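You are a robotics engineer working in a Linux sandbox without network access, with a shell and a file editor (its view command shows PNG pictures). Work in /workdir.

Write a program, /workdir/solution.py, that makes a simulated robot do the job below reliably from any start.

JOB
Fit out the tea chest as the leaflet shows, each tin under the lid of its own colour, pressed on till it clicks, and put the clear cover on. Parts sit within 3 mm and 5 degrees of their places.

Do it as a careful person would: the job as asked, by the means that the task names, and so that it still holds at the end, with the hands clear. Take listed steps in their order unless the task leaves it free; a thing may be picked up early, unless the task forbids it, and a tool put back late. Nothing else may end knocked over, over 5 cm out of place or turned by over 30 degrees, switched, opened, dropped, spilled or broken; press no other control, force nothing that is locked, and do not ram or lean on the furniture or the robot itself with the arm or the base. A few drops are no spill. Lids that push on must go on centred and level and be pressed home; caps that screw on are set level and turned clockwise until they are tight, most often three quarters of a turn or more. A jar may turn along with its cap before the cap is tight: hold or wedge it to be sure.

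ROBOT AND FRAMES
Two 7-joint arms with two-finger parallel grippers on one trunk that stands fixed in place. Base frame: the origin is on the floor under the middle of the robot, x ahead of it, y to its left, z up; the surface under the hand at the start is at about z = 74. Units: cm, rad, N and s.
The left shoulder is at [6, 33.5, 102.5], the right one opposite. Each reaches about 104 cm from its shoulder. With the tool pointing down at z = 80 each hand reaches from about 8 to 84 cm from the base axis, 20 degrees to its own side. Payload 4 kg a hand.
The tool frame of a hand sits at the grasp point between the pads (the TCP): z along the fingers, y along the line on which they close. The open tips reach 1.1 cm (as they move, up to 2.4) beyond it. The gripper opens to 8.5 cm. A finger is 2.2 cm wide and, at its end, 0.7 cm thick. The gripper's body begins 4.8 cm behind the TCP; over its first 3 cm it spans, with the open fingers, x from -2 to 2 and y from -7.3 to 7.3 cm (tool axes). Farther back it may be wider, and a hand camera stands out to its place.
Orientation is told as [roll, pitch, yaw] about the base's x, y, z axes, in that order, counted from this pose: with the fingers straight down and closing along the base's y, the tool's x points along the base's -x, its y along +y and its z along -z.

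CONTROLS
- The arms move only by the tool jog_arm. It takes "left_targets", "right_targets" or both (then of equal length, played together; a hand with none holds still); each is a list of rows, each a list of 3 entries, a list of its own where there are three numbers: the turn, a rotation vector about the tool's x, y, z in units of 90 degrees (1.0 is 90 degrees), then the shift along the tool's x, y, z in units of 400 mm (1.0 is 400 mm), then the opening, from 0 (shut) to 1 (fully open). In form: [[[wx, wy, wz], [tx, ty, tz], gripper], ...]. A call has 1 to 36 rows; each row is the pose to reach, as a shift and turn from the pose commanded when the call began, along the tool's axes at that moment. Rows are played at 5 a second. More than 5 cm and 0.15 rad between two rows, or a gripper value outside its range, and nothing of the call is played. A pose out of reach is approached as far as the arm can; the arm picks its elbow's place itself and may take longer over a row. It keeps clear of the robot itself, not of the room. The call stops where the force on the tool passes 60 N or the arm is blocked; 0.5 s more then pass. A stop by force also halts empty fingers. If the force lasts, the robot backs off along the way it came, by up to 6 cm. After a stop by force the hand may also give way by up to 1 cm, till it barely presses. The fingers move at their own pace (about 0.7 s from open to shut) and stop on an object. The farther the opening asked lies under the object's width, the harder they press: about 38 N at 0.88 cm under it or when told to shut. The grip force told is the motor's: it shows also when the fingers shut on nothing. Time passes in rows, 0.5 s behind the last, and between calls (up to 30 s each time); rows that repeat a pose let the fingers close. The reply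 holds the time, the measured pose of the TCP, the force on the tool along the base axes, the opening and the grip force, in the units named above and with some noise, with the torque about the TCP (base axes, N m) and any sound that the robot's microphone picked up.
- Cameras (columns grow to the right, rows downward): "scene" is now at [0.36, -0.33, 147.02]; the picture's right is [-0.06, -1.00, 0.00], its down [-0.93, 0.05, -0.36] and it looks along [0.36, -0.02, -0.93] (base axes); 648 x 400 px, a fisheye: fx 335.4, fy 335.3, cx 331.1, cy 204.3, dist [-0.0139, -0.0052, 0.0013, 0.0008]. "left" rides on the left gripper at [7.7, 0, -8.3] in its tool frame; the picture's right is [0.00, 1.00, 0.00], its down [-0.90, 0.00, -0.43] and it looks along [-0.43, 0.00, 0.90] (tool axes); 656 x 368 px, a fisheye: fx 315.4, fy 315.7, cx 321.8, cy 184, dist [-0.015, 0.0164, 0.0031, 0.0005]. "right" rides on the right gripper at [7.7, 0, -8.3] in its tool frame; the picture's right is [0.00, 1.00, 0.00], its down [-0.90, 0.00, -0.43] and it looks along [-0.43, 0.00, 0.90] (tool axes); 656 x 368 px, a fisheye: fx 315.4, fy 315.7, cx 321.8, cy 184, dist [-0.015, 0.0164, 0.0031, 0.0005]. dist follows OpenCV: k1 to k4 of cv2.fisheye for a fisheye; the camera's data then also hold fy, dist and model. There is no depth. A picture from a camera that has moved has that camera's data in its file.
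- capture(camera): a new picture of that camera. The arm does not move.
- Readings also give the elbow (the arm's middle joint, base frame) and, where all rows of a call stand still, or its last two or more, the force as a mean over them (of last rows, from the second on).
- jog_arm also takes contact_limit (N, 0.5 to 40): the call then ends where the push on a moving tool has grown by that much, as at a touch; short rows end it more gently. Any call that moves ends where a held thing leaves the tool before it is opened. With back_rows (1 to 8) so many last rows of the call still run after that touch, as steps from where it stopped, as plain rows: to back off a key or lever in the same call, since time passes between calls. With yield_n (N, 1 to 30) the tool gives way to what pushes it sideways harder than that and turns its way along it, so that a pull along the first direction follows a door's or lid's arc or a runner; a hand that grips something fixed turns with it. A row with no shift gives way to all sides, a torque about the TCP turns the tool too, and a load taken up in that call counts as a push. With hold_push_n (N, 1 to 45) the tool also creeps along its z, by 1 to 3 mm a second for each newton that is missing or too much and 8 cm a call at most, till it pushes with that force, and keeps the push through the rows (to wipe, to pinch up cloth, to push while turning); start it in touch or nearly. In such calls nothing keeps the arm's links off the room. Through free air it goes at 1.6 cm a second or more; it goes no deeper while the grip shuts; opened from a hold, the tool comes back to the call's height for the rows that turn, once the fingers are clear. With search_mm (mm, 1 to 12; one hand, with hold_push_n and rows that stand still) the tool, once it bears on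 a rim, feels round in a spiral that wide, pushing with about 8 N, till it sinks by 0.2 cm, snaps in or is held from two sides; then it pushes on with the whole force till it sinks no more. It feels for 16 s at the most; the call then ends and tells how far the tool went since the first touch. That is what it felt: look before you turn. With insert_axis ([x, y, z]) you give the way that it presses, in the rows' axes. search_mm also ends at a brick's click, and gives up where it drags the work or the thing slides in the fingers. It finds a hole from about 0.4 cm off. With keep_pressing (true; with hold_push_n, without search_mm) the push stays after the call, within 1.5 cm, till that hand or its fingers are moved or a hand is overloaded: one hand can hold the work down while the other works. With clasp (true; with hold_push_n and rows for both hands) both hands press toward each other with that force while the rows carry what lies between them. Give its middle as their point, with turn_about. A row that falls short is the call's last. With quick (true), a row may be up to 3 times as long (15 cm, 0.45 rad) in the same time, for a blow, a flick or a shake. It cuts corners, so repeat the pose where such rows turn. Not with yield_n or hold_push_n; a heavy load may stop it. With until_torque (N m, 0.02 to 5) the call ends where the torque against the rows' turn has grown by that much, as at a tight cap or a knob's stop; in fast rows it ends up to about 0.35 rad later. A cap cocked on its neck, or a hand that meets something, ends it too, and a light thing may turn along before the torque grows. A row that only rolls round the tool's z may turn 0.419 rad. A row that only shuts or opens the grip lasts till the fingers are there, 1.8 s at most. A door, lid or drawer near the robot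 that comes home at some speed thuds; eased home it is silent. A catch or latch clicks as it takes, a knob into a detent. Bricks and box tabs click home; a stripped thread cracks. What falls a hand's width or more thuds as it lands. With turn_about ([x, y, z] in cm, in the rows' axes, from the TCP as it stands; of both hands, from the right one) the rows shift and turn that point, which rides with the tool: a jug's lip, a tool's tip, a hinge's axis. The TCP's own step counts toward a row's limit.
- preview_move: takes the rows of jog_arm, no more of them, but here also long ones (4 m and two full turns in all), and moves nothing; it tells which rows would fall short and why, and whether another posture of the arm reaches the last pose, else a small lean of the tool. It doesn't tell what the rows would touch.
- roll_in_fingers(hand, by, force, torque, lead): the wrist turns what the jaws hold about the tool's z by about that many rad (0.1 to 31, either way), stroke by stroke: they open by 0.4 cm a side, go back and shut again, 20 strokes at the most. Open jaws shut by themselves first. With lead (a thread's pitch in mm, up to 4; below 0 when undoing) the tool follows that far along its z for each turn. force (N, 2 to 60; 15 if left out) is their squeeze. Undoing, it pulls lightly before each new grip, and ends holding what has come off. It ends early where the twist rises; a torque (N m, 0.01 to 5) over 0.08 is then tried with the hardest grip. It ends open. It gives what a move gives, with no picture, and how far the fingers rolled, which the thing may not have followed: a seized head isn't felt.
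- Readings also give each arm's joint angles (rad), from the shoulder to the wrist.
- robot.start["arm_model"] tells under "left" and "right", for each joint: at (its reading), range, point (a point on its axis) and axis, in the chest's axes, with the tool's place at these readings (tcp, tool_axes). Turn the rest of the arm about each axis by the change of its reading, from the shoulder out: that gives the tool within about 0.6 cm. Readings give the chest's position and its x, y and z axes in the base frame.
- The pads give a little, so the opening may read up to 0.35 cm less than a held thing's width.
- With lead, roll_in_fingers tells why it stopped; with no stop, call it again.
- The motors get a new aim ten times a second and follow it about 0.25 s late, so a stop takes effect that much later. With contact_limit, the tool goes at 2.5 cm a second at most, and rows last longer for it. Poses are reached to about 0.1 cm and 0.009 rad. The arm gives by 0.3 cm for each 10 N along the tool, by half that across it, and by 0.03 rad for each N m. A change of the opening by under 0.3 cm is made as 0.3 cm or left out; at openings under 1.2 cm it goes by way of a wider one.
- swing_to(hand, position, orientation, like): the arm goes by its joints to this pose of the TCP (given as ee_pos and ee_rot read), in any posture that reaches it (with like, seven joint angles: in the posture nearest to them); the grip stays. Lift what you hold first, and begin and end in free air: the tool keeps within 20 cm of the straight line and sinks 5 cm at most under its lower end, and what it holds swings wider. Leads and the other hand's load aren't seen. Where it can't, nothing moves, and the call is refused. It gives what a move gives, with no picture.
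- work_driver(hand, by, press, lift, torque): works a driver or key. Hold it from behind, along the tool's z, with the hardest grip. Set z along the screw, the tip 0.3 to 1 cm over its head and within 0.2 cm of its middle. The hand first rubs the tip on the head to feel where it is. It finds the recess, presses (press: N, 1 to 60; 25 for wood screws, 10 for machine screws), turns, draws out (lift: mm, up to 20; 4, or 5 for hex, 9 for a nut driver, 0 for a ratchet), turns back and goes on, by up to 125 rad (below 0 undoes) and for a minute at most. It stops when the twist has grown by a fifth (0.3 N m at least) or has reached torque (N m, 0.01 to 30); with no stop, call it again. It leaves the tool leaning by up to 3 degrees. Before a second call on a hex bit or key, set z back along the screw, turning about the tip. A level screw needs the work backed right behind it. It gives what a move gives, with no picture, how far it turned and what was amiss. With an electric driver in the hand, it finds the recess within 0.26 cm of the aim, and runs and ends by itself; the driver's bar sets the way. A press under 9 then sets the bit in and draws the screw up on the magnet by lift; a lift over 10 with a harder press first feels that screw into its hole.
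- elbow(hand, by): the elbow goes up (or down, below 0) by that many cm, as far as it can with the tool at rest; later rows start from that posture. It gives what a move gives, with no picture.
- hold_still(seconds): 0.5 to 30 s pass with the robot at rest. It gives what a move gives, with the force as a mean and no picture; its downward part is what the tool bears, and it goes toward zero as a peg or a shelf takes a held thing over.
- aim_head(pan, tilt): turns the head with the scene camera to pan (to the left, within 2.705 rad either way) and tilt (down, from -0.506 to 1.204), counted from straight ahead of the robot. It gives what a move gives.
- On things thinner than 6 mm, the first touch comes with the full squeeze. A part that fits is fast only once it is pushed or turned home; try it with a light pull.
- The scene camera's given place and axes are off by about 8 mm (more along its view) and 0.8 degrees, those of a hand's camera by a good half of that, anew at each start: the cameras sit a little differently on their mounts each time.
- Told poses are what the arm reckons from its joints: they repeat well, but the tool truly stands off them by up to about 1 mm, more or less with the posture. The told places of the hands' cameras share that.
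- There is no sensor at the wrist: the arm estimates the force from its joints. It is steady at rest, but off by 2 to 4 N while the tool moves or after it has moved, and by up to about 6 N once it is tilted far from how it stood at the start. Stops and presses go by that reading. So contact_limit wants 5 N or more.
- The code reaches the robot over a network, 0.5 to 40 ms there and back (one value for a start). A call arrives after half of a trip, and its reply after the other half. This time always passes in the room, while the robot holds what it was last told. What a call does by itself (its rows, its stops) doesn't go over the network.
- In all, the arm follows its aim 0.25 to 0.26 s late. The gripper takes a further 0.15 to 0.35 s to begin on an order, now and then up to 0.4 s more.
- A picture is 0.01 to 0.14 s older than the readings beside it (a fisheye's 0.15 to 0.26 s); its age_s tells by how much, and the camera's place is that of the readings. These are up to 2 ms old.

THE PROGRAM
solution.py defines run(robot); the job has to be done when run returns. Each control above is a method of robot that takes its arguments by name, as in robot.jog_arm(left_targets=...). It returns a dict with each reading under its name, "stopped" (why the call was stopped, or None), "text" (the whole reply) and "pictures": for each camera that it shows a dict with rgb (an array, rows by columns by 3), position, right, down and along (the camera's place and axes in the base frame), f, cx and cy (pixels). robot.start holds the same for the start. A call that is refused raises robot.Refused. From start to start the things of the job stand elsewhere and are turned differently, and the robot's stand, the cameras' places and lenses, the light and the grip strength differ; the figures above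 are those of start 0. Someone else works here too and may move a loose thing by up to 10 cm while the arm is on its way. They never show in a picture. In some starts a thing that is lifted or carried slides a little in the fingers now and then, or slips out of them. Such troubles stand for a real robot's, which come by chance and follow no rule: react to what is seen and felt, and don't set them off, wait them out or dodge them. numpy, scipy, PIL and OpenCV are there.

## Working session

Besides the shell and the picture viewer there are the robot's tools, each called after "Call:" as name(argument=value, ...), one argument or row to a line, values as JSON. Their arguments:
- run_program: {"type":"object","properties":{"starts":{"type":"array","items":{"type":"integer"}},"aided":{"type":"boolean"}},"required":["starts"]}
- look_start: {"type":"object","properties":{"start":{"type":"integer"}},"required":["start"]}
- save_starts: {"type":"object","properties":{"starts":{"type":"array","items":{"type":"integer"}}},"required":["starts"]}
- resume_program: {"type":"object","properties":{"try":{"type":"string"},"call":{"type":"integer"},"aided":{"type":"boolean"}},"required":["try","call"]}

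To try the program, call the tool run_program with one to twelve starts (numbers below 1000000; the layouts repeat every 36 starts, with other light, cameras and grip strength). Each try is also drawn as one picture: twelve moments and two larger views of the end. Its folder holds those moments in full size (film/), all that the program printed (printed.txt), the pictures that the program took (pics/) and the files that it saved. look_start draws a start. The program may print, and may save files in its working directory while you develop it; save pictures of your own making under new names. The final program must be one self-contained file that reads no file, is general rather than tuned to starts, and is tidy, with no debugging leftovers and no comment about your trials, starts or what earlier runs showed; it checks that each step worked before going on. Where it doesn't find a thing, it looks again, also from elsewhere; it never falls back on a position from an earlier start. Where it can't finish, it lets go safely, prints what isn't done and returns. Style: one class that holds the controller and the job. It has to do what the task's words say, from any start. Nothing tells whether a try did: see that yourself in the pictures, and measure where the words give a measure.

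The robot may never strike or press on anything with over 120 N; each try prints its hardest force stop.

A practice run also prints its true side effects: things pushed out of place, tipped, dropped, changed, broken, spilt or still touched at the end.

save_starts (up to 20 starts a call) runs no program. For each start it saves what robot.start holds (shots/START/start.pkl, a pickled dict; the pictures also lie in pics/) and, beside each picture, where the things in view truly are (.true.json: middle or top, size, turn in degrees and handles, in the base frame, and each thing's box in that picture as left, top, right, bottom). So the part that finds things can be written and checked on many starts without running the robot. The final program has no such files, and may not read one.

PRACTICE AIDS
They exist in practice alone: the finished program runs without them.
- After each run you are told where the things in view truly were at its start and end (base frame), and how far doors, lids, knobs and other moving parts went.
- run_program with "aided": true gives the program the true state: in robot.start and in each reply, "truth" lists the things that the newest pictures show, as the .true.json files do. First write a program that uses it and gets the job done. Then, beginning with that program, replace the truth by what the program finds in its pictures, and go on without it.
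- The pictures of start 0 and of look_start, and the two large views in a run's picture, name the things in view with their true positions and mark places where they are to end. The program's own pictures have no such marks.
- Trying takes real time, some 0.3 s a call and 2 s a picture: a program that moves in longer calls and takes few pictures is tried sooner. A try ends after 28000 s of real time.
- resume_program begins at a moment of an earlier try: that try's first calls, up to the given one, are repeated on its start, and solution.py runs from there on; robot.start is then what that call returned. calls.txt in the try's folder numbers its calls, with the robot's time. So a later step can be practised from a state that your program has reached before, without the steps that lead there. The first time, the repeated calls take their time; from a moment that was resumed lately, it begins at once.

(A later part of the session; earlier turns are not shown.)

```bash
cd /workdir && sed -n 1,420p dev/job.py
```

```text
"""Fit out the tea chest as its leaflet shows: dividers, tins, lids, scoop, cover.

Lengths are in cm, angles in rad. A pose is a 4x4 matrix. A part's frame has its origin in the
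middle of its underside, z up. The chest's x points to the scoop's bay and its y to the back row.
"""
from types import SimpleNamespace

import cv2
import numpy as np
from scipy.ndimage import gaussian_filter1d
from scipy.spatial.transform import Rotation

PI = np.pi
UP = np.array([0.0, 0.0, 1.0])
inv = np.linalg.inv
norm = np.linalg.norm

# The robot.
SIDE = {"left": 1, "right": -1}
TOOL_DOWN = np.diag([-1.0, 1.0, -1.0, 1.0])
WRIST_LENGTH = 30.95
REACH_MIN, REACH_MAX = 25.5, 72.3
CAMERA_PLACE, CAMERA_TILT = (7.7, 0.0, -8.25), 0.445
TABLE = 74.0
CLEAR = TABLE + 8.0

# The kit, as the leaflet shows it.
FLOOR, LEDGE, RIM = 0.75, 2.72, 4.2
BASE_HALF, LIP_HALF, INSIDE_HALF = (13.65, 8.05), (12.75, 7.13), (11.84, 6.24)
SLOTS = (-5.6, 0.9, 7.4)
LONG_PLACE, SCOOP_PLACE = -1.85, 10.15
CELLS = {"red": (-8.85, 3.25), "green": (-2.35, 3.25), "yellow": (4.15, 3.25),
         "blue": (-8.85, -3.25), "white": (-2.35, -3.25), "purple": (4.15, -3.25)}
HALF_LENGTH = {"short": 6.55, "long": 10.3}
RACK_ROWS, RACK_FLOOR = (-4.5, -1.5, 1.5, 4.5), 1.8
LID_SEAT = 4.1
SCOOP_TILT = 0.29

# Solids of a thing: middle x, y, half length, half width, corner radius, bottom, top.
SOLIDS = {
    "short": [(0, 0, 6.55, 0.25, 0, 0, 3.4)],
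    "long": [(0, 0, 10.3, 0.25, 0, 0, 3.4)],
    "tin": [(0, 0, 0, 0, 2.6, 0, 4.1), (0, 0, 0, 0, 2.45, 4.1, 5.2)],
    "lid": [(0, 0, 0, 0, 2.75, 0, 1.3)],
    "scoop": [(-1.4, 0, 3.6, 0.6, 0, 0, 1.6), (3.55, 0, 0, 0, 1.45, 0, 2.2)],
    "cover": [(0, 0, 3.0, 0.7, 0, 4.5, 6.0), (0, 0, 13.45, 7.85, 0, 0, 4.5)],
    "rack": [(0, 0, 5.8, 6.2, 0, 0, 1.8), (-4.9, 0, 0.8, 5.7, 0, 1.8, 2.8),
             (4.9, 0, 0.8, 5.7, 0, 1.8, 2.8)],
    "leaflet": [(0, 10 + d / 2, 16.7, 10 - d / 2, 0, 0, d + 1) for d in range(0, 20, 2)],
    "chest": [(0, 0, *BASE_HALF, 0, 0, FLOOR)] + [
        wall for (a, b), top in ((BASE_HALF, LEDGE), (LIP_HALF, RIM)) for s in (-1, 1) for wall in (
            (s * (a + INSIDE_HALF[0]) / 2, 0, (a - INSIDE_HALF[0]) / 2, b, 0, 0, top),
            (0, s * (b + INSIDE_HALF[1]) / 2, a, (b - INSIDE_HALF[1]) / 2, 0, 0, top))],
}
ROUND = ("tin", "lid")
# Width between the pads when held, the extra opening on the way in, and how deep a part goes in.
WIDTH = {"short": 0.5, "long": 0.5, "tin": 4.9, "lid": 5.5, "scoop": 1.2, "cover": 1.4}
GAP = {"short": 1.4, "long": 1.4, "tin": 2.0, "lid": 1.6, "scoop": 1.8, "cover": 2.0}
DEPTH = {"short": 3.45, "long": 3.45, "tin": 3.45, "lid": 1.1, "scoop": 3.45, "cover": 3.5}

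# Colours in log units from the table's: red less green, blue less green, darkest, brightest.
COLOURS = [
    ("table", 0, 0, -0.7, 0.3), ("table", 0.09, 0.05, -0.1, 0.3),
    ("red", 1.3, 0.05, -1.0, 0), ("green", -0.42, -0.42, -1.0, 0),
    ("yellow", 0.4, -1.05, -0.5, 0.45), ("blue", -0.35, 0.62, -0.9, 0),
    ("purple", 0.56, 0.75, -0.8, 0.1), ("white", 0.25, 0.06, 0, 0.9),
    ("wood", 0.62, -0.32, -1.2, 0.1), ("wood", 0.78, -0.6, -1.7, -0.6),
    ("pale", 0.4, -0.22, -0.15, 0.7), ("tea", 0.43, 0.01, -0.85, -0.5),
    ("tea", 0.13, -0.31, -0.55, -0.25), ("brass", 0.2, -0.75, -1.1, -0.5),
    ("brass", 0.7, -1.35, -1.4, -0.3), ("dark", 0.13, 0.09, -2.5, -0.9),
]
# Kinds of edge, told by what falls from its inner to its outer side.
REDNESS, BRIGHTNESS, DARKNESS, HUE, ANY = range(5)


class TeaChestJob:
    """Sees, plans and moves; holds all that is known of the things on the table."""

    def __init__(self, robot):
        self.robot = robot
        self.state = dict(robot.start)
        self.opening = {hand: 8.5 for hand in SIDE}
        self.held = {hand: None for hand in SIDE}
        self.clicked = False
        mount = np.eye(4)
        mount[:3, :3] = Rotation.from_euler("zy", [PI / 2, -CAMERA_TILT]).as_matrix()
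        mount[:3, 3] = CAMERA_PLACE
        self.mount = {hand: mount for hand in SIDE}
        self.chest, self.rack, self.leaflet = (self.thing(k) for k in ("chest", "rack", "leaflet"))
        self.dividers = [self.thing("short", home=(x, 0, FLOOR, PI / 2)) for x in SLOTS]
        self.dividers.append(self.thing("long", home=(LONG_PLACE, 0, FLOOR)))
        self.tins = {c: self.thing("tin", c, (*at, FLOOR)) for c, at in CELLS.items()}
        self.lids = {c: self.thing("lid", c, (*at, FLOOR + LID_SEAT)) for c, at in CELLS.items()}
        self.scoop = self.thing("scoop", home=(SCOOP_PLACE, 0, FLOOR, PI / 2))
        self.cover = self.thing("cover", home=(0, 0, LEDGE))
        self.parts = [*self.dividers, *self.tins.values(), *self.lids.values(),
                      self.scoop, self.cover]

    def thing(self, kind, colour=None, home=()):
        name = {"short": "short divider", "long": "long divider"}.get(kind, kind)
        return SimpleNamespace(kind=kind, colour=colour, name=f"{colour} {name}" if colour else name,
                               home=self.frame(*home), pose=None, grasp=None, grip=None, tries=0,
                               done=False)

    # ---------------------------------------------------------------- geometry

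    @staticmethod
    def frame(x=0.0, y=0.0, z=0.0, yaw=0.0, pitch=0.0, roll=0.0):
        pose = np.eye(4)
        pose[:3, :3] = Rotation.from_euler("xyz", [roll, pitch, yaw]).as_matrix()
        pose[:3, 3] = x, y, z
        return pose

    @staticmethod
    def figures(pose):
        """The x, y, z, yaw, pitch and roll that frame() makes this pose of."""
        return np.r_[pose[:3, 3], Rotation.from_matrix(pose[:3, :3]).as_euler("xyz")[::-1]]

    @staticmethod
    def apply(pose, points):
        return np.asarray(points, float) @ pose[:3, :3].T + pose[:3, 3]

    def raised(self, pose, by):
        return self.frame(z=by) @ pose

    @staticmethod
    def tip(width):
        """How far the fingertips reach beyond the TCP at this opening."""
        return np.sqrt(5.71 ** 2 - (width / 2 - 0.55) ** 2) - 3.26

    def hand_solids(self, width):
        """The fingers and their links, in the tool's frame."""
        tip, half = self.tip(width), width / 2
        return [solid for s in (-1, 1) for solid in (
            (0, s * (half + 0.35), 1.25, 0.45, 0, tip - 4, tip + 0.1),
            (0, s * (half + 1.0), 0.9, 0.45, 0, tip - 4, tip - 0.9),
            (0, s * (half + 2.2), 2.1, 2.3, 0, -8, tip - 3.3))]

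    def hand_points(self, width):
        """Outer points of the hand and its camera, in the tool's frame."""
        tip, half = self.tip(width), width / 2
        rows = [(1.1, half, tip), (1.1, half + 0.7, tip), (0.8, half + 1.3, tip - 1.2),
                (1.5, half + 2.2, tip - 3), (2, half + 3.3, tip - 4.2), (2, 7.3, -4.8),
                (4.5, 4.5, -9), (4.5, 4.5, -20)]
        points = [(i * x, j * y, z) for x, y, z in rows for i in (-1, 0, 1) for j in (-1, 1)]
        points += [(x, y, z) for x in (6, 10.5) for y in (-5, 0, 5) for z in (-6, -12)]
        return np.array(points)

    def scenery(self, *without):
        """Pose and solids of all things whose place is known."""
        things = [self.chest, self.rack, self.leaflet, *self.parts]
        return [(t.pose, SOLIDS[t.kind]) for t in things
                if t.pose is not None and not any(t is w for w in without)]

    def clearance(self, points, scenery):
        """Each point's distance from the nearest solid."""
        least = np.full(points.shape[:-1], 99.0)
        for pose, solids in scenery:
            p = self.apply(inv(pose), points)
            for x, y, a, b, radius, low, high in solids:
                d = np.abs(p[..., :2] - (x, y)) - (a, b)
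                side = norm(np.maximum(d, 0), axis=-1) + np.minimum(d.max(-1), 0) - radius
                over = np.maximum(p[..., 2] - high, low - p[..., 2])
                outside = np.hypot(np.maximum(side, 0), np.maximum(over, 0))
                least = np.minimum(least, outside + np.minimum(np.maximum(side, over), 0))
        return least

    def hidden(self, eye, points, scenery):
        """Which points have a solid between them and the eye."""
        covered = np.zeros(len(points), bool)
        for pose, solids in scenery:
            back = inv(pose)
            origin = self.apply(back, eye)
            ray = self.apply(back, points) - origin
            ray[np.abs(ray) < 1e-9] = 1e-9
            for x, y, a, b, radius, low, high in solids:
                near = (np.array([x - a - radius, y - b - radius, low]) - origin) / ray
                far = (np.array([x + a + radius, y + b + radius, high]) - origin) / ray
                enter = np.maximum(np.minimum(near, far).max(1), 0)
                leave = np.minimum(np.maximum(near, far).min(1), 1)
                if radius:
                    offset, flat = origin[:2] - (x, y), (ray[:, :2] ** 2).sum(1)
                    middle = -(ray[:, :2] @ offset) / flat
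                    half = np.sqrt(np.maximum(middle ** 2 - (offset @ offset - radius ** 2) / flat, 0))
                    enter, leave = np.maximum(enter, middle - half), np.minimum(leave, middle + half)
                covered |= (leave - enter) * norm(ray, axis=1) > 0.03
        return covered

    # ---------------------------------------------------------------- pictures

    def look(self, camera):
        """A new picture with what is needed to measure in it."""
        return self.view_of(camera, self.robot.capture(camera=camera)["pictures"][camera])

    def view_of(self, camera, picture):
        view = SimpleNamespace(camera=camera, lens=picture, rgb=picture["rgb"].astype(np.float32),
                               shares=None, fingers=[])
        if camera == "scene":
            view.pose = np.eye(4)
            view.pose[:3] = np.column_stack([picture[k] for k in ("right", "down", "along", "position")])
        else:
            view.tool = self.tool(camera)
            view.pose = view.tool @ self.mount[camera]
            view.fingers = [(view.tool, self.hand_solids(self.state[camera + "_width"]))]
        return view

    @staticmethod
    def project(view, points, pose=None):
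        pose = view.pose if pose is None else pose
        q = (points - pose[:3, 3]) @ pose[:3, :3]
        radius = np.hypot(q[..., 0], q[..., 1]) + 1e-9
        angle = np.arctan2(radius, q[..., 2])
        lens = view.lens
        scale = angle * np.polyval([*lens["dist"][::-1], 1], angle ** 2) / radius
        return np.stack([lens["cx"] + lens["f"] * scale * q[..., 0],
                         lens["cy"] + lens["fy"] * scale * q[..., 1]], -1)

    @staticmethod
    def inside(view, pixels, margin):
        height, width = view.rgb.shape[:2]
        offset = np.abs(pixels - (width / 2, height / 2))
        return ((offset < (width / 2 - margin, height / 2 - margin)).all(-1)
                & (norm(offset, axis=-1) < 0.5 * width))

    @staticmethod
    def sample(image, pixels):
        flat = pixels.reshape(len(pixels), -1, 2).astype(np.float32)
        values = cv2.remap(image, flat[..., 0], flat[..., 1], cv2.INTER_CUBIC,
                           borderMode=cv2.BORDER_REPLICATE)
        return values.reshape(pixels.shape[:-1] + image.shape[2:])

    def colour_shares(self, view):
        """For each colour a picture of how well the pixels match it, balanced on the table."""
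        if view.shares is None:
            log = np.log(cv2.GaussianBlur(view.rgb, (0, 0), 0.7) + 6)
            red, blue, light = log[..., 0] - log[..., 1], log[..., 2] - log[..., 1], log.mean(2)
            table = (-0.31, -0.04, np.log(95))
            for radius in (0.16, 0.1, 0.07):
                on = (np.hypot(red - table[0], 1.3 * (blue - table[1])) < radius) & (light > 3.8)
                if on.sum() > 1000:
                    table = [np.median(channel[on]) for channel in (red, blue, light)]
            red, blue, light = red - table[0], blue - table[1], light - table[2]
            likeness = {}
            for name, r, b, darkest, brightest in COLOURS:
                spread = 0.06 + 0.15 * np.hypot(r, b)
                miss = ((red - r) ** 2 + (blue - b) ** 2) / spread ** 2
                miss += ((light - np.clip(light, darkest, brightest)) / 0.15) ** 2
                likeness[name] = np.maximum(likeness.get(name, 0), np.exp(-miss / 2))
            total = sum(likeness.values()) + 1e-3
            view.shares = {name: (v / total).astype(np.float32) for name, v in likeness.items()}
        return view.shares

    # ---------------------------------------------------------------- finding things by colour

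    def marks(self, thing):
        """Groups of points on and round a thing, each with the colours to be seen there.

        The x axis of a round thing is taken to point at the camera.
        """
        def grid(xs, ys, zs):
            return np.array([(x, y, z) for x in xs for y in ys for z in zs], float)

        def ring(radius, z, span=PI, x=0.0, n=12):
            a = (np.arange(n) + 0.5) / n * 2 * span - span
            return np.column_stack([x + radius * np.cos(a), radius * np.sin(a), np.full(n, z)])

        def border(a, b, z, n=5):
            steps = np.linspace(-0.85, 0.85, n)
            return np.r_[grid(a * steps, (-b, b), [z]), grid((-a, a), b * steps, [z])]

        if thing.kind == "tin":
            return [(np.r_[ring(1.9, 5.1), ring(0.8, 5.1, n=3)], ["tea"]),
                    (np.vstack([ring(2.6, z, 1.0, n=5) for z in (0.6, 2.0, 3.4)]), [thing.colour]),
                    (ring(3.5, 0, 1.6, n=8), ["table", "wood", "pale"])]
        if thing.kind == "lid":
            return [(np.r_[ring(2.3, 1.3), ring(1.0, 1.3, n=4)], [thing.colour]),
                    (ring(3.8, 0.6), ["table", "wood", "pale", "tea"])]
        if thing.kind == "scoop":
            return [(grid(np.linspace(-4.4, 1.2, 6), (-0.25, 0.25), [1.1]), ["wood"]),
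                    (ring(0.8, 1.6, x=3.55, n=8), ["brass", "yellow"]),
                    (np.r_[grid((-4, -2, 0), (-1.9, 1.9), [0.8]), grid((-6.2, 6.4), [0], [0.9])],
                     ["table"])]
        if thing.kind == "cover":
            return [(grid(np.linspace(-2.5, 2.5, 6), (-0.3, 0.3), [5.4]), ["wood"]),
                    (border(4.3, 2.0, 5.2, 3), ["table", "white"]),
                    (grid((-4.3, 4.3), (-0.4, 0.4), [5.2]), ["table", "white"])]
        if thing.kind == "chest":
            return [(np.r_[border(12.3, 6.7, RIM, 7), border(13.0, 7.4, 1.0, 7)], ["wood"]),
                    (np.r_[border(15.2, 9.6, 0), border(14.4, 8.8, RIM)], ["table"])]
        if thing.kind == "leaflet":
            across = np.linspace(-15.8, 15.8, 9)
            return [(np.r_[grid(across, [0.6], [0.6]), grid((-15.8, 15.8), [3], [3])], ["white"]),
                    (grid(np.linspace(-15, 15, 7), [9], [9]), ["white"]),
                    (np.r_[grid(across, [-0.8], [0]), grid((-17.6, 17.6), (0, 1.5), [0])], ["table"])]
        racked = [(HALF_LENGTH[d.kind], y) for d, y in zip(self.dividers, RACK_ROWS) if d.grasp is None]
        return [(np.vstack([grid(np.array([-0.93, -0.6, -0.25, 0.25, 0.6, 0.93]) * half, [y], [5.1])
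                            for half, y in racked]), ["pale"]),
                (grid((-9.5, -8, 8, 9.5), [RACK_ROWS[-1]], (3.9, 4.9)), ["pale"]),
                (border(5.0, 5.4, 1.2, 3), ["wood", "pale"]),
                (np.r_[grid((-8.2, 8.2), RACK_ROWS[:2], [3.5]), grid((-4, 0, 4), [-8.3], [1.5]),
                       grid((-11.6, 11.6), [RACK_ROWS[-1]], [4.2])], ["table"])]

    def match(self, view, marks, places, height):
        """How well the colours fit with the thing at each of these x, y and yaw: 0 to 1."""
        shares = self.colour_shares(view)
        turn = np.exp(1j * places[:, 2:])
        score = np.ones(len(places))
        for points, names in marks:
            flat = places[:, :1] + 1j * places[:, 1:2] + turn * (points[:, 0] + 1j * points[:, 1])
            world = np.stack([flat.real, flat.imag, np.broadcast_to(points[:, 2] + height, flat.shape)], -1)
            pixels = self.project(view, world)
            seen = self.inside(view, pixels, 2)
            seen &= ~self.hidden(view.pose[:3, 3], world.reshape(-1, 3), view.fingers).reshape(seen.shape)
            values = np.clip(self.sample(sum(shares[n] for n in names), pixels), 0, 1)
            score *= (values * seen).sum(1) / np.maximum(seen.sum(1), 0.6 * len(points))
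        return score ** (1 / len(marks))

    def search(self, view, thing, near=None, within=13.0, height=TABLE):
        """The pose at which the thing's colours fit the picture best, and how well."""
        marks, eye = self.marks(thing), view.pose[:3, 3]
        is_round = thing.kind in ROUND
        step = 1.5 if thing.kind in ("chest", "leaflet") else 0.8
        (x0, x1), (y0, y1) = (15, 100), (-65, 65)
        if near is not None:
            (x0, x1), (y0, y1) = near[:2, None] + [-within, within]
        spots = np.stack(np.meshgrid(np.arange(x0, x1, step), np.arange(y0, y1, step)), -1).reshape(-1, 2)
        yaws = np.arange(1 if is_round else 36) * PI / 18
        if thing.kind == "leaflet":
            yaws = np.linspace(-0.3, 0.3, 7) - PI / 2

        def rate(places, groups):
            if is_round:
                places[:, 2] = np.arctan2(eye[1] - places[:, 1], eye[0] - places[:, 0])
            return np.concatenate([self.match(view, groups, places[i:i + 20000], height)
                                   for i in range(0, len(places), 20000)])

        if thing.kind in ("rack", "scoop", "cover"):
            wooden = [(t.pose, SOLIDS[t.kind]) for t in (self.chest, self.rack, self.scoop)
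                      if t.pose is not None and t is not thing]
            room = self.clearance(np.insert(spots, 2, height + 0.3, axis=1), wooden)
            spots = spots[room > {"scoop": 0, "rack": 3, "cover": 5.5}[thing.kind]]
        points, names = marks[0]
        seeds = np.column_stack([spots, np.zeros(len(spots))])
        if thing.kind not in ("chest", "leaflet"):
            middle = np.array([(x, y, points[0, 2]) for x in (-1, 0, 1) for y in (-1, 0, 1)])
            spots = spots[np.argsort(-rate(seeds, [(middle, names)]))[:2500]]
        places = np.array([(*spot, yaw) for spot in spots for yaw in yaws])
        places = places[np.argsort(-rate(places, [(points[::3], names)]))[:6000]]
        best = places[np.argsort(-rate(places, marks))[:6]]
        steps = np.array([(x, y, t) for x in (-1, 0, 1) for y in (-1, 0, 1) for t in (-1, 0, 1)])
        for size in (0.6, 0.4, 0.3, 0.15):
            places = (best[:, None] + steps * size * (step, step, 0.15)).reshape(-1, 3)
            scores = rate(places, marks).reshape(len(best), -1)
            best = places.reshape(len(best), -1, 3)[np.arange(len(best)), scores.argmax(1)]
        x, y, yaw = best[scores.max(1).argmax()]
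        return self.frame(x, y, height, yaw), scores.max()

    # ---------------------------------------------------------------- measuring things by edges

    @staticmethod
    def box_edges(eye, x, a, b, z, back, front, inward=False):
        """Points on the four level edges of a box at height z: place, tangent, outward, kind.

        An edge is of the kind `front` where the face under it shows, and else of the kind `back`.
        """
        rows = []
        for out, along, reach, half in (((1, 0, 0), (0, 1, 0), a, b), ((-1, 0, 0), (0, 1, 0), a, b),
                                        ((0, 1, 0), (1, 0, 0), b, a), ((0, -1, 0), (1, 0, 0), b, a)):
            out, along = np.array(out, float), np.array(along, float)
            end = max(half - 0.35, 0.3 * half)
            for s in np.linspace(-end, end, max(4, int(half * 4))):
                point = np.array([x, 0, z]) + out * reach + along * s
                normal = -out if inward else out
                facing = (eye - point) @ normal / norm(eye - point)
                kind = back if facing < 0.01 else front if facing > 0.12 or front != BRIGHTNESS else None
                if kind is not None:
                    rows.append([*point, *along, *normal, kind])
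        return rows

    @staticmethod
    def round_edges(eye, x, radius, z, back, front):
        """The same for a circle."""
        rows = []
        for angle in np.arange(48) * PI / 24:
            out = np.array([np.cos(angle), np.sin(angle), 0])
            point = np.array([x, 0, z]) + out * radius
            facing = (eye - point) @ out / norm(eye - point)
            kind = back if back == front or facing < 0.02 else front if facing > 0.12 else None
            if kind is not None:
                rows.append([*point, -out[1], out[0], 0, *out, kind])
        return rows

    def outline(self, kind, eye):
        """The edges of a thing that can be measured from this eye, in the thing's frame."""
        box, circle = self.box_edges, self.round_edges
        if kind == "chest":
            rows = (box(eye, 0, *BASE_HALF, 0, None, REDNESS)
                    + box(eye, 0, *BASE_HALF, LEDGE, REDNESS, BRIGHTNESS)
                    + box(eye, 0, *LIP_HALF, RIM, REDNESS, BRIGHTNESS)
                    + box(eye, 0, *INSIDE_HALF, RIM, ANY, BRIGHTNESS, True))
            rows = [r for r in rows if r[9] != REDNESS or r[2] == 0 or not self.hidden(
                np.array(r[:3]) + 0.08 * np.array(r[6:9]), [2 * np.array(r[:3]) - eye],
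                [(np.eye(4), [(0, 0, *BASE_HALF, 0, 0, LEDGE)])])[0]]
        elif kind in HALF_LENGTH:
            half = HALF_LENGTH[kind]
            sides = box(eye, 0, half, 0.25, 3.4, BRIGHTNESS, BRIGHTNESS)
            ends = box(eye, 0, half, 0.25, 3.4, ANY, None) + box(eye, 0, half, 0.25, 0, None, HUE)
            rows = [r for r in sides if r[3] and abs(r[0]) > 0.7] + [r for r in ends if r[4]]
        elif kind == "tin":
            rows = circle(eye, 0, 2.29, 5.17, DARKNESS, DARKNESS)
        elif kind == "lid":
            rows = circle(eye, 0, 2.75, 1.3, ANY, BRIGHTNESS) + circle(eye, 0, 2.75, 0, None, ANY)
        elif kind == "scoop":
            rows = box(eye, -1.4, 3.6, 0.58, 1.55, ANY, None) + box(eye, -1.4, 3.6, 0.58, 0.05, None, ANY)
            rows = [r for r in rows if r[0] < 1.8] + circle(eye, 3.55, 1.26, 2.2, DARKNESS, DARKNESS)
        else:
            rows = box(eye, 0, 2.97, 0.67, 5.95, REDNESS, None) + box(eye, 0, 2.97, 0.67, 4.55, None, REDNESS)
        return np.array(rows, float).reshape(-1, 10)

    def trace(self, view, edges, pose, camera, reach):
```

```bash
cd /workdir && sed -n 420,800p dev/job.py
```

```text
    def trace(self, view, edges, pose, camera, reach):
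        """Where the picture shows each edge, up to `reach` pixels to the side of its model."""
        at = self.project(view, self.apply(pose, edges[:, :3]), camera)
        along = self.project(view, self.apply(pose, edges[:, :3] + 0.1 * edges[:, 3:6]), camera) - at
        outward = self.project(view, self.apply(pose, edges[:, :3] + 0.1 * edges[:, 6:9]), camera) - at
        along /= norm(along, axis=1, keepdims=True)
        across = along[:, ::-1] * (-1, 1)
        across *= np.sign((across * outward).sum(1, keepdims=True))
        steps = np.arange(-reach - 2, reach + 2.1, 0.5)
        strip = (at[:, None, None] + steps[:, None, None] * across[:, None, None]
                 + np.arange(-1.5, 2)[:, None] * along[:, None, None])
        profile = self.sample(view.rgb, strip).mean(2)
        profile /= profile.mean((1, 2), keepdims=True) + 10
        slope = gaussian_filter1d(profile, 1.4, axis=1, order=1)
        shade = profile[:, :len(steps) // 3].mean(1, keepdims=True)
        shade /= norm(shade, axis=2, keepdims=True) + 1e-6
        signals = np.array([slope[..., 1] - slope[..., 0], -slope.mean(2), slope.mean(2),
                            norm(np.cross(slope, shade), axis=2), norm(slope, axis=2) / 1.5])
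        rows = np.arange(len(edges))
        signal = signals[edges[:, 9].astype(int), rows]
        peak = (signal * (1 - 0.4 * (steps / reach) ** 2))[:, 4:-4].argmax(1) + 4
        around = peak[:, None] + (-1, 0, 1)
        peak = np.take_along_axis(around, np.take_along_axis(signal, around, 1).argmax(1)[:, None], 1)[:, 0]
        before, top, after = (signal[rows, peak + k] for k in (-1, 0, 1))
        offset = steps[peak] + 0.25 * (before - after) / np.minimum(before - 2 * top + after, -1e-9)
        found = (top > 0.01) & (top >= before) & (top >= after)
        return at + across * np.where(found, offset, 0)[:, None], across, found

    def fit(self, views, thing, pose, slack, reaches, pivot=None, mount_slack=0.0):
        """Move the thing's model onto its edges in the views.

        `slack` is how far the pose may be off along and about the x, y, z of `pivot`, a frame on
        the thing (shifts, then yaw, pitch, roll). With `mount_slack` the camera's seat is fitted too.
        Gives the pose, the least share of the edges that a view confirms, and the camera's shift.
        """
        pivot = np.eye(4) if pivot is None else pivot
        slack = np.r_[slack, mount_slack * np.array([1, 1, 1, 0.02, 0.02, 0.02])]
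        free = np.flatnonzero(slack)
        x = np.zeros(len(free))
        others = [s for s in self.scenery(thing) if s[1] is not SOLIDS["cover"]]
        own = SOLIDS[thing.kind][:1] if thing.kind == "cover" else SOLIDS[thing.kind]

        def unpack(values):
            change = np.zeros(12)
            change[free] = values * slack[free]
            return pose @ pivot @ self.frame(*change[:6]) @ inv(pivot), self.frame(*change[6:])

        def misses(values):
            moved, shift = unpack(values)
            return [((self.project(view, self.apply(moved, points), view.pose @ shift) - at) * across).sum(1)
                    for view, points, at, across, _ in traces]

        sights = []
        for view in views:
            eye = view.pose[:3, 3]
            edges = self.outline(thing.kind, self.apply(inv(pose), eye))
            points = self.apply(pose, edges[:, :3] + 0.05 * edges[:, 6:9] + 0.04 * UP)
            beside = self.apply(pose, edges[:, :3] + 0.25 * edges[:, 6:9] + 0.04 * UP)
            seen = self.inside(view, self.project(view, points), 6)
            seen &= ~self.hidden(eye, points, others + view.fingers + [(pose, own)])
            seen &= ~self.hidden(eye, beside, others + view.fingers)
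            if seen.sum() < 8:
                return pose, 0.0, np.eye(4)
            sights.append((view, edges[seen]))
        for reach in reaches:
            moved, shift = unpack(x)
            traces = []
            for view, edges in sights:
                at, across, found = self.trace(view, edges, moved, view.pose @ shift, reach)
                traces.append((view, edges[found, :3], at[found], across[found], found))
            for _ in range(4):
                miss = np.concatenate(misses(x))
                slopes = np.column_stack([(np.concatenate(misses(x + 1e-3 * e)) - miss) / 1e-3
                                          for e in np.eye(len(x))])
                weight = 1 / (1 + (4 * miss / reach) ** 2)
                x -= np.linalg.solve(slopes.T @ (slopes * weight[:, None]) + np.eye(len(x)),
                                     slopes.T @ (weight * miss) + x)
        shares = []
        for miss, (_, edges), (*_, found) in zip(misses(x), sights, traces):
            found[found] = np.abs(miss) < 1.2
            lengthwise = np.abs(edges[:, 3]) > 0.7
            shares += [found[group].mean() for group in (lengthwise, ~lengthwise) if group.sum() > 3]
        moved, shift = unpack(x)
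        return moved, min(shares), shift

    def fit_flat(self, view, thing, pose, reaches=(9, 6, 4, 2.5, 2)):
        """Fit a thing that stands level at a known height."""
        slack = (1, 1, 0, 0 if thing.kind in ROUND else 0.1, 0, 0)
        pose = self.fit([view], thing, pose, slack, reaches[:-2])[0]
        return self.fit([view], thing, pose, slack, reaches[-2:])[:2]

    # ---------------------------------------------------------------- moving

    def tool(self, hand):
        roll, pitch, yaw = self.state[hand + "_ee_rot"]
        return self.frame(*self.state[hand + "_ee_pos"], yaw, pitch, roll) @ TOOL_DOWN

    def yaw(self, pose):
        """The yaw of the tool at this pose."""
        return self.figures(pose @ TOOL_DOWN)[3]

    @staticmethod
    def to_wrist(hand, pose):
        """From the shoulder to the wrist, with the tool at this pose."""
        return pose[:3, 3] - WRIST_LENGTH * pose[:3, 2] - (6.0, 33.3 * SIDE[hand], 102.5)

    def twist(self, hand, pose):
        """The tool's yaw from the arm's plane; the last joint ends near 0 and near a full turn."""
        arm = self.to_wrist(hand, pose)
        return (self.yaw(pose) - np.arctan2(arm[1], arm[0])) % (2 * PI)

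    def strain(self, hand, pose):
        """0 for a pose that is easy to reach, and about 1 for each cm that it is out of reach."""
        arm = self.to_wrist(hand, pose)
        length = norm(arm)
        fold = np.arccos(np.clip((length ** 2 + 31.4 ** 2 - 42.1 ** 2) / (2 * length * 31.4), -1, 1))
        rise = np.arcsin(arm[2] / length) - fold
        forearm = np.r_[np.cos(rise) * arm[:2] / norm(arm[:2]), np.sin(rise)]
        bend = np.arccos(forearm @ pose[:3, 2])
        return (max(0, length - REACH_MAX) + max(0, REACH_MIN - length)
                + 10 * (max(0, bend - 1.95) + max(0, 0.25 - bend))
                + 10 * max(0, abs(self.twist(hand, pose) - PI) - (PI - 0.4)))

    def jog(self, hand, poses, **options):
        """Play these poses; gives whether the hand got to the last one unhindered."""
        poses = list(poses)
        while poses:
            back, rows = inv(self.tool(hand)), []
            while poses and len(rows) < 36:
                step = back @ poses[0]
                turn = Rotation.from_matrix(step[:3, :3]).as_rotvec()
                if rows and norm(turn) > 2.9:
                    break
                rows.append([(turn / (PI / 2)).tolist(), (step[:3, 3] / 40).tolist(),
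                             float(np.clip(self.opening[hand] / 8.5, 0, 1))])
                aim = poses.pop(0)
            self.state = self.robot.jog_arm(**{hand + "_targets": rows}, **options)
            self.clicked |= any(line.startswith("heard") and ("snap" in line or "click" in line)
                                for line in self.state["text"].splitlines())
            miss = inv(aim) @ self.tool(hand)
            if self.state["stopped"] or norm(miss[:3, 3]) > 1.0 or np.trace(miss[:3, :3]) < 2.997:
                return False
        return True

    def line(self, start, end, step, turn=0.0):
        """Poses at most `step` apart on the straight way between two, with a yaw of about `turn`."""
        a, b = self.figures(start @ TOOL_DOWN), self.figures(end @ TOOL_DOWN)
        b[3] += 2 * PI * np.round((a[3] + turn - b[3]) / (2 * PI))
        count = int(np.ceil(max(norm(b[:3] - a[:3]) / step, np.abs(b[3:] - a[3:]).sum() / 0.14, 1)))
        return [self.frame(*(a + (b - a) * k / count)) @ TOOL_DOWN for k in range(1, count + 1)]

    def move(self, hand, pose, step=2.0, rest=0, **options):
        return self.jog(hand, self.line(self.tool(hand), pose, step) + [pose] * rest, **options)

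    def lowest(self, hand, pose):
        """Height of the lowest point of the hand or of what it holds, at this pose."""
        points = self.apply(pose, self.hand_points(0))
        part = self.held[hand]
        if part:
            corners = [(x + i * (a + r), y + j * (b + r), z) for x, y, a, b, r, *ends in SOLIDS[part.kind]
                       for i in (-1, 1) for j in (-1, 1) for z in ends]
            points = np.r_[points, self.apply(pose @ part.grip, corners)]
        return points[:, 2].min()

    def within_reach(self, hand, pose):
        """The pose, shifted level to or from the shoulder as far as the arm's reach asks."""
        arm = self.to_wrist(hand, pose)
        flat = norm(arm[:2])
        least, most = (np.sqrt(max(r ** 2 - arm[2] ** 2, 1)) for r in (REACH_MIN, REACH_MAX + 0.8))
        return self.frame(*(arm[:2] / flat * (np.clip(flat, least, most) - flat))) @ pose

    def travel(self, hand, goal, rest=3):
        """Go to a pose over the top of all things, turning the way that the wrist allows.

        A held part is first drawn back from the leaflet.
        """
        def aloft(pose):
            return self.within_reach(hand, self.raised(pose, max(0, CLEAR - self.lowest(hand, pose))))

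        start = self.tool(hand)
        up, over = aloft(start), aloft(goal)
        limit = self.leaflet.pose[0, 3] - 10 if self.held[hand] else np.inf
        back = self.frame(x=min(0, max(limit, over[0, 3]) - up[0, 3])) @ up
        arms = [self.to_wrist(hand, p) for p in (up, over)]
        wanted = (self.twist(hand, over) - PI + SIDE[hand] * self.state[hand + "_joint angles"][6]
                  + np.arctan2(arms[1][1], arms[1][0]) - np.arctan2(arms[0][1], arms[0][0]))
        poses = []
        for pose in [up, back, *map(aloft, self.line(back, over, 3.5, wanted)), goal]:
            last = poses[-1] if poses else start
            if np.abs(pose - last).max() > 1e-3:
                poses += self.line(last, pose, 2.0 if pose is up or pose is goal else 3.6)
        return self.jog(hand, poses + [goal] * rest)

    def set_opening(self, hand, width):
        self.opening[hand] = width
        self.jog(hand, [self.tool(hand)] * 2)

    def park(self, hand):
        """Take a hand to its own side, out of the other's way and the head's view."""
        goal = self.frame(32, 47 * SIDE[hand], 98, PI) @ TOOL_DOWN
        if norm(self.tool(hand)[:3, 3] - goal[:3, 3]) > 1:
            self.travel(hand, goal)

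    def take_over(self, hand):
        self.park("left" if hand == "right" else "right")

    def viewpoint(self, hand, target, yaw, distance, pitch=0.3):
        """A pose in reach from which the hand's camera looks at the target."""
        mount = self.mount[hand]
        poses = []
        for more in (0, 0.15, -0.15, -0.3, 0.3, -0.45):
            for roll in (0, 0.15, -0.15, 0.3, -0.3):
                pose = self.frame(yaw=yaw, pitch=pitch + more, roll=roll) @ TOOL_DOWN
                pose[:3, 3] = target - pose[:3, :3] @ (mount[:3, 3] + distance * mount[:3, 2])
                poses.append((0.3 * self.strain(hand, pose) + abs(more) + 1.5 * abs(roll), pose))
        return self.within_reach(hand, min(poses, key=lambda p: p[0])[1])

    def look_at(self, hand, thing, distance):
        """A picture of a thing from above, taken with the wrist turned about as it is."""
        self.opening[hand] = self.opening[hand] if self.held[hand] else 8.5
        top = self.apply(thing.pose, max(solid[6] for solid in SOLIDS[thing.kind]) * UP)
        self.travel(hand, self.viewpoint(hand, top, self.yaw(self.tool(hand)), distance))
        return self.look(hand)

    # ---------------------------------------------------------------- taking stock

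    def overview(self, things):
        """Find things with the head's camera, looking again in other ways for those it misses."""
        for hand in SIDE:
            self.park(hand)
        for pan, tilt in ((0, 1.0), (0.3, 0.9), (-0.3, 0.9), (0, 1.2)):
            self.robot.aim_head(pan=pan, tilt=tilt)
            self.state = self.robot.hold_still(seconds=0.5)
            view = self.look("scene")
            missing = []
            for thing in things:
                pose, score = self.search(view, thing)
                if score > 0.55:
                    self.note(thing, pose)
                else:
                    missing.append(thing)
            things = missing
            if not things:
                break
        return things

    def note(self, thing, pose):
        """Record a thing's pose, with those of the parts that it carries."""
        if thing is self.chest and thing.pose is not None:
            if pose[:3, 0] @ thing.pose[:3, 0] < 0:
                pose = pose @ self.frame(yaw=PI)
            for part in self.parts:
                if part.done:
                    part.pose = pose @ inv(thing.pose) @ part.pose
        if thing is self.rack:
            for divider, y in zip(self.dividers, RACK_ROWS):
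                if divider.grasp is None:
                    divider.pose = pose @ self.frame(0, y, RACK_FLOOR)
        thing.pose = pose

    def calibrate(self, hand):
        """Measure the chest, and how the camera sits on the hand, from four sides."""
        self.take_over(hand)
        for _ in range(3):
            middle = self.apply(self.chest.pose, 3 * UP)
            bearing = np.arctan2(middle[1] - 33.3 * SIDE[hand], middle[0] - 6)
            twists = [0.8, 2.35, 3.9, 5.45]
            views = []
            for twist in twists[::1 if self.twist(hand, self.tool(hand)) < PI else -1]:
                aside = self.apply(self.frame(*middle, bearing + twist), (0, 6 * np.sin(2 * twist), 0))
                self.travel(hand, self.viewpoint(hand, aside, bearing + twist, 23, 0))
                views.append(self.look(hand))
            pose, score = self.search(views[-1], self.chest, middle)
            pose = self.fit_flat(views[-1], self.chest, pose, (12, 9, 6, 4, 3))[0]
            for reaches in ((16, 12, 8, 5), (4, 2.5, 2)):
                pose, share, shift = self.fit(views, self.chest, pose, (1, 1, 0, 0.1, 0, 0), reaches,
                                              mount_slack=0.5)
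                for view in views:
                    view.pose = view.pose @ shift
            if share > 0.6:
                self.mount[hand] = inv(views[0].tool) @ views[0].pose
                self.chest.pose = max((pose, pose @ self.frame(yaw=PI)),
                                      key=lambda p: self.slot_contrast(views, p))
                return
            self.overview([self.chest])
        raise RuntimeError("the chest could not be measured")

    def slot_contrast(self, views, pose):
        """How much darker than the rim beside them the slots are, with the chest at this pose."""
        slots = [(x, s * 6.4, RIM, 1, 0, 0) for x in SLOTS for s in (-1, 1)] + [(-12.0, 0, RIM, 0, 1, 0)]
        slots = np.array(slots)
        points = self.apply(pose, slots[:, None, :3] + np.array([[-0.8], [0], [0.8]]) * slots[:, None, 3:])
        contrast = 0.0
        for view in views:
            pixels = self.project(view, points)
            seen = self.inside(view, pixels, 3).all(1)
            seen &= ~self.hidden(view.pose[:3, 3], points[:, 1], view.fingers)
            light = np.log(self.sample(view.rgb, pixels).mean(2).clip(5))[seen]
            contrast += (np.minimum(light[:, 0], light[:, 2]) - light[:, 1]).sum()
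        return contrast

    def locate(self, view, part):
        """Measure a part that lies about where it was last seen; gives whether it was found."""
        pose, score = part.pose, 1.0
        if part.kind in HALF_LENGTH and part.grasp is None:
            pose, score = self.search(view, self.rack, self.rack.pose[:3, 3])
            if score > 0.5:
                self.note(self.rack, pose)
            pose = part.pose
        elif part.kind not in HALF_LENGTH:
            pose, score = self.search(view, part, part.pose[:3, 3])
        if score < 0.5:
            return False
        pose, share = self.fit_flat(view, part, pose, (14, 9, 6, 4, 2.5, 2))
        if share > 0.5:
            part.pose = pose
        return share > 0.5

    def find(self, hand, thing):
        """Look for a thing from higher up, and then on the whole table."""
        thing = self.rack if thing.kind in HALF_LENGTH else thing
        view = self.look_at(hand, thing, 28)
        pose, score = self.search(view, thing, thing.pose[:3, 3], 16)
        if thing is self.chest:
            pose, score = max((self.fit_flat(view, thing, guess, (12, 9, 6, 4, 3, 2))
                               for guess in (thing.pose, pose)), key=lambda fit: fit[1])
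        if score > 0.6:
            self.note(thing, pose)
        elif self.overview([thing]):
            raise RuntimeError(f"the {thing.name} is not to be found")

    # ---------------------------------------------------------------- planning a grasp

    def grasps(self, part):
        """Ways to hold a part: the tool's pose in the part's frame, and the width between the pads.

        A grasp that is not `direct` only serves to set the part down at a handier place.
        """
        kind = part.kind
        spots = {"short": [(0, 1.9, 0), (0, 1.9, PI)], "long": [(-1.95, 1.9, 0), (4.65, 1.9, PI)],
                 "tin": [(0, 4.2, 0)], "lid": [(0, 0.25, 0)],
                 "scoop": [(-3.8, 0.7, 0), (-3.8, 0.7, PI)],
                 "cover": [(0, 4.7, turn) for turn in (0, PI, PI / 2, -PI / 2)]}[kind]
        for x, z, yaw in spots:
            by_ends = abs(np.sin(yaw)) > 0.5
            width = 6.0 if by_ends else WIDTH[kind]
            for lean in (0, 0.1, -0.1, 0.2, -0.2, 0.3, -0.3, 0.4, -0.4, 0.5, -0.5, 0.6, 0.7):
                lift = 0 if kind in HALF_LENGTH else 1.1 * abs(np.sin(lean))
                pose = self.frame(x, 0, z + lift, yaw, lean) @ self.frame(z=self.tip(width)) @ TOOL_DOWN
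                direct = abs(lean) < 0.55 and (kind != "scoop" or -0.55 < lean * np.cos(yaw) < 0.15)
                yield SimpleNamespace(pose=pose, width=width, direct=direct,
                                      cost=(25 if kind in HALF_LENGTH else 4) * abs(lean) + 1.5 * by_ends
                                      + 4 * (not direct))

    def homes(self, part):
        """The poses that a part may have in the chest, in the chest's frame."""
        if part.kind == "scoop":
            return [part.home @ self.frame(5, pitch=SCOOP_TILT) @ self.frame(-5)]
        turns = {"short": (0, PI), "cover": (0, PI), "long": (0,)}.get(part.kind, PI / 4 + np.arange(4) * PI / 2)
        return [part.home @ self.frame(yaw=turn) for turn in turns]

    def reach_cost(self, hand, pose, lift):
        return 5 * max(self.strain(hand, pose), self.strain(hand, self.raised(pose, lift)))

    def plan(self, part):
        """The best hand and grasp for taking the part from where it is to where it belongs."""
        turns = np.arange(24) * PI / 12 if part.kind in ROUND else [0]
        tilts = {"short": 0.03, "long": 0.03, "scoop": 0.1}.get(part.kind, 0) * np.arange(-3, 4)
        tilts = np.unique(tilts)
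        scenery = self.scenery(part)
        options = []
        for grasp in self.grasps(part):
            opening = grasp.width + GAP[part.kind]
            points = np.r_[self.hand_points(opening), self.hand_points(grasp.width)]
            tips = self.apply(grasp.pose, self.tip(grasp.width) * UP)
            picks = [part.pose @ self.frame(*tips + abs(tilt) * UP, turn, 0, tilt) @ self.frame(*-tips) @ grasp.pose
                     for turn in turns for tilt in tilts]
            room = self.clearance(np.array([self.apply(p, points) for p in picks]), scenery).min(1)
            extras = 6 * np.maximum(0, 1.2 - room) + 30 * np.abs(np.tile(tilts, len(turns)))
            for hand in SIDE:
                places = [self.chest.pose @ home @ grasp.pose for home in self.homes(part)]
```

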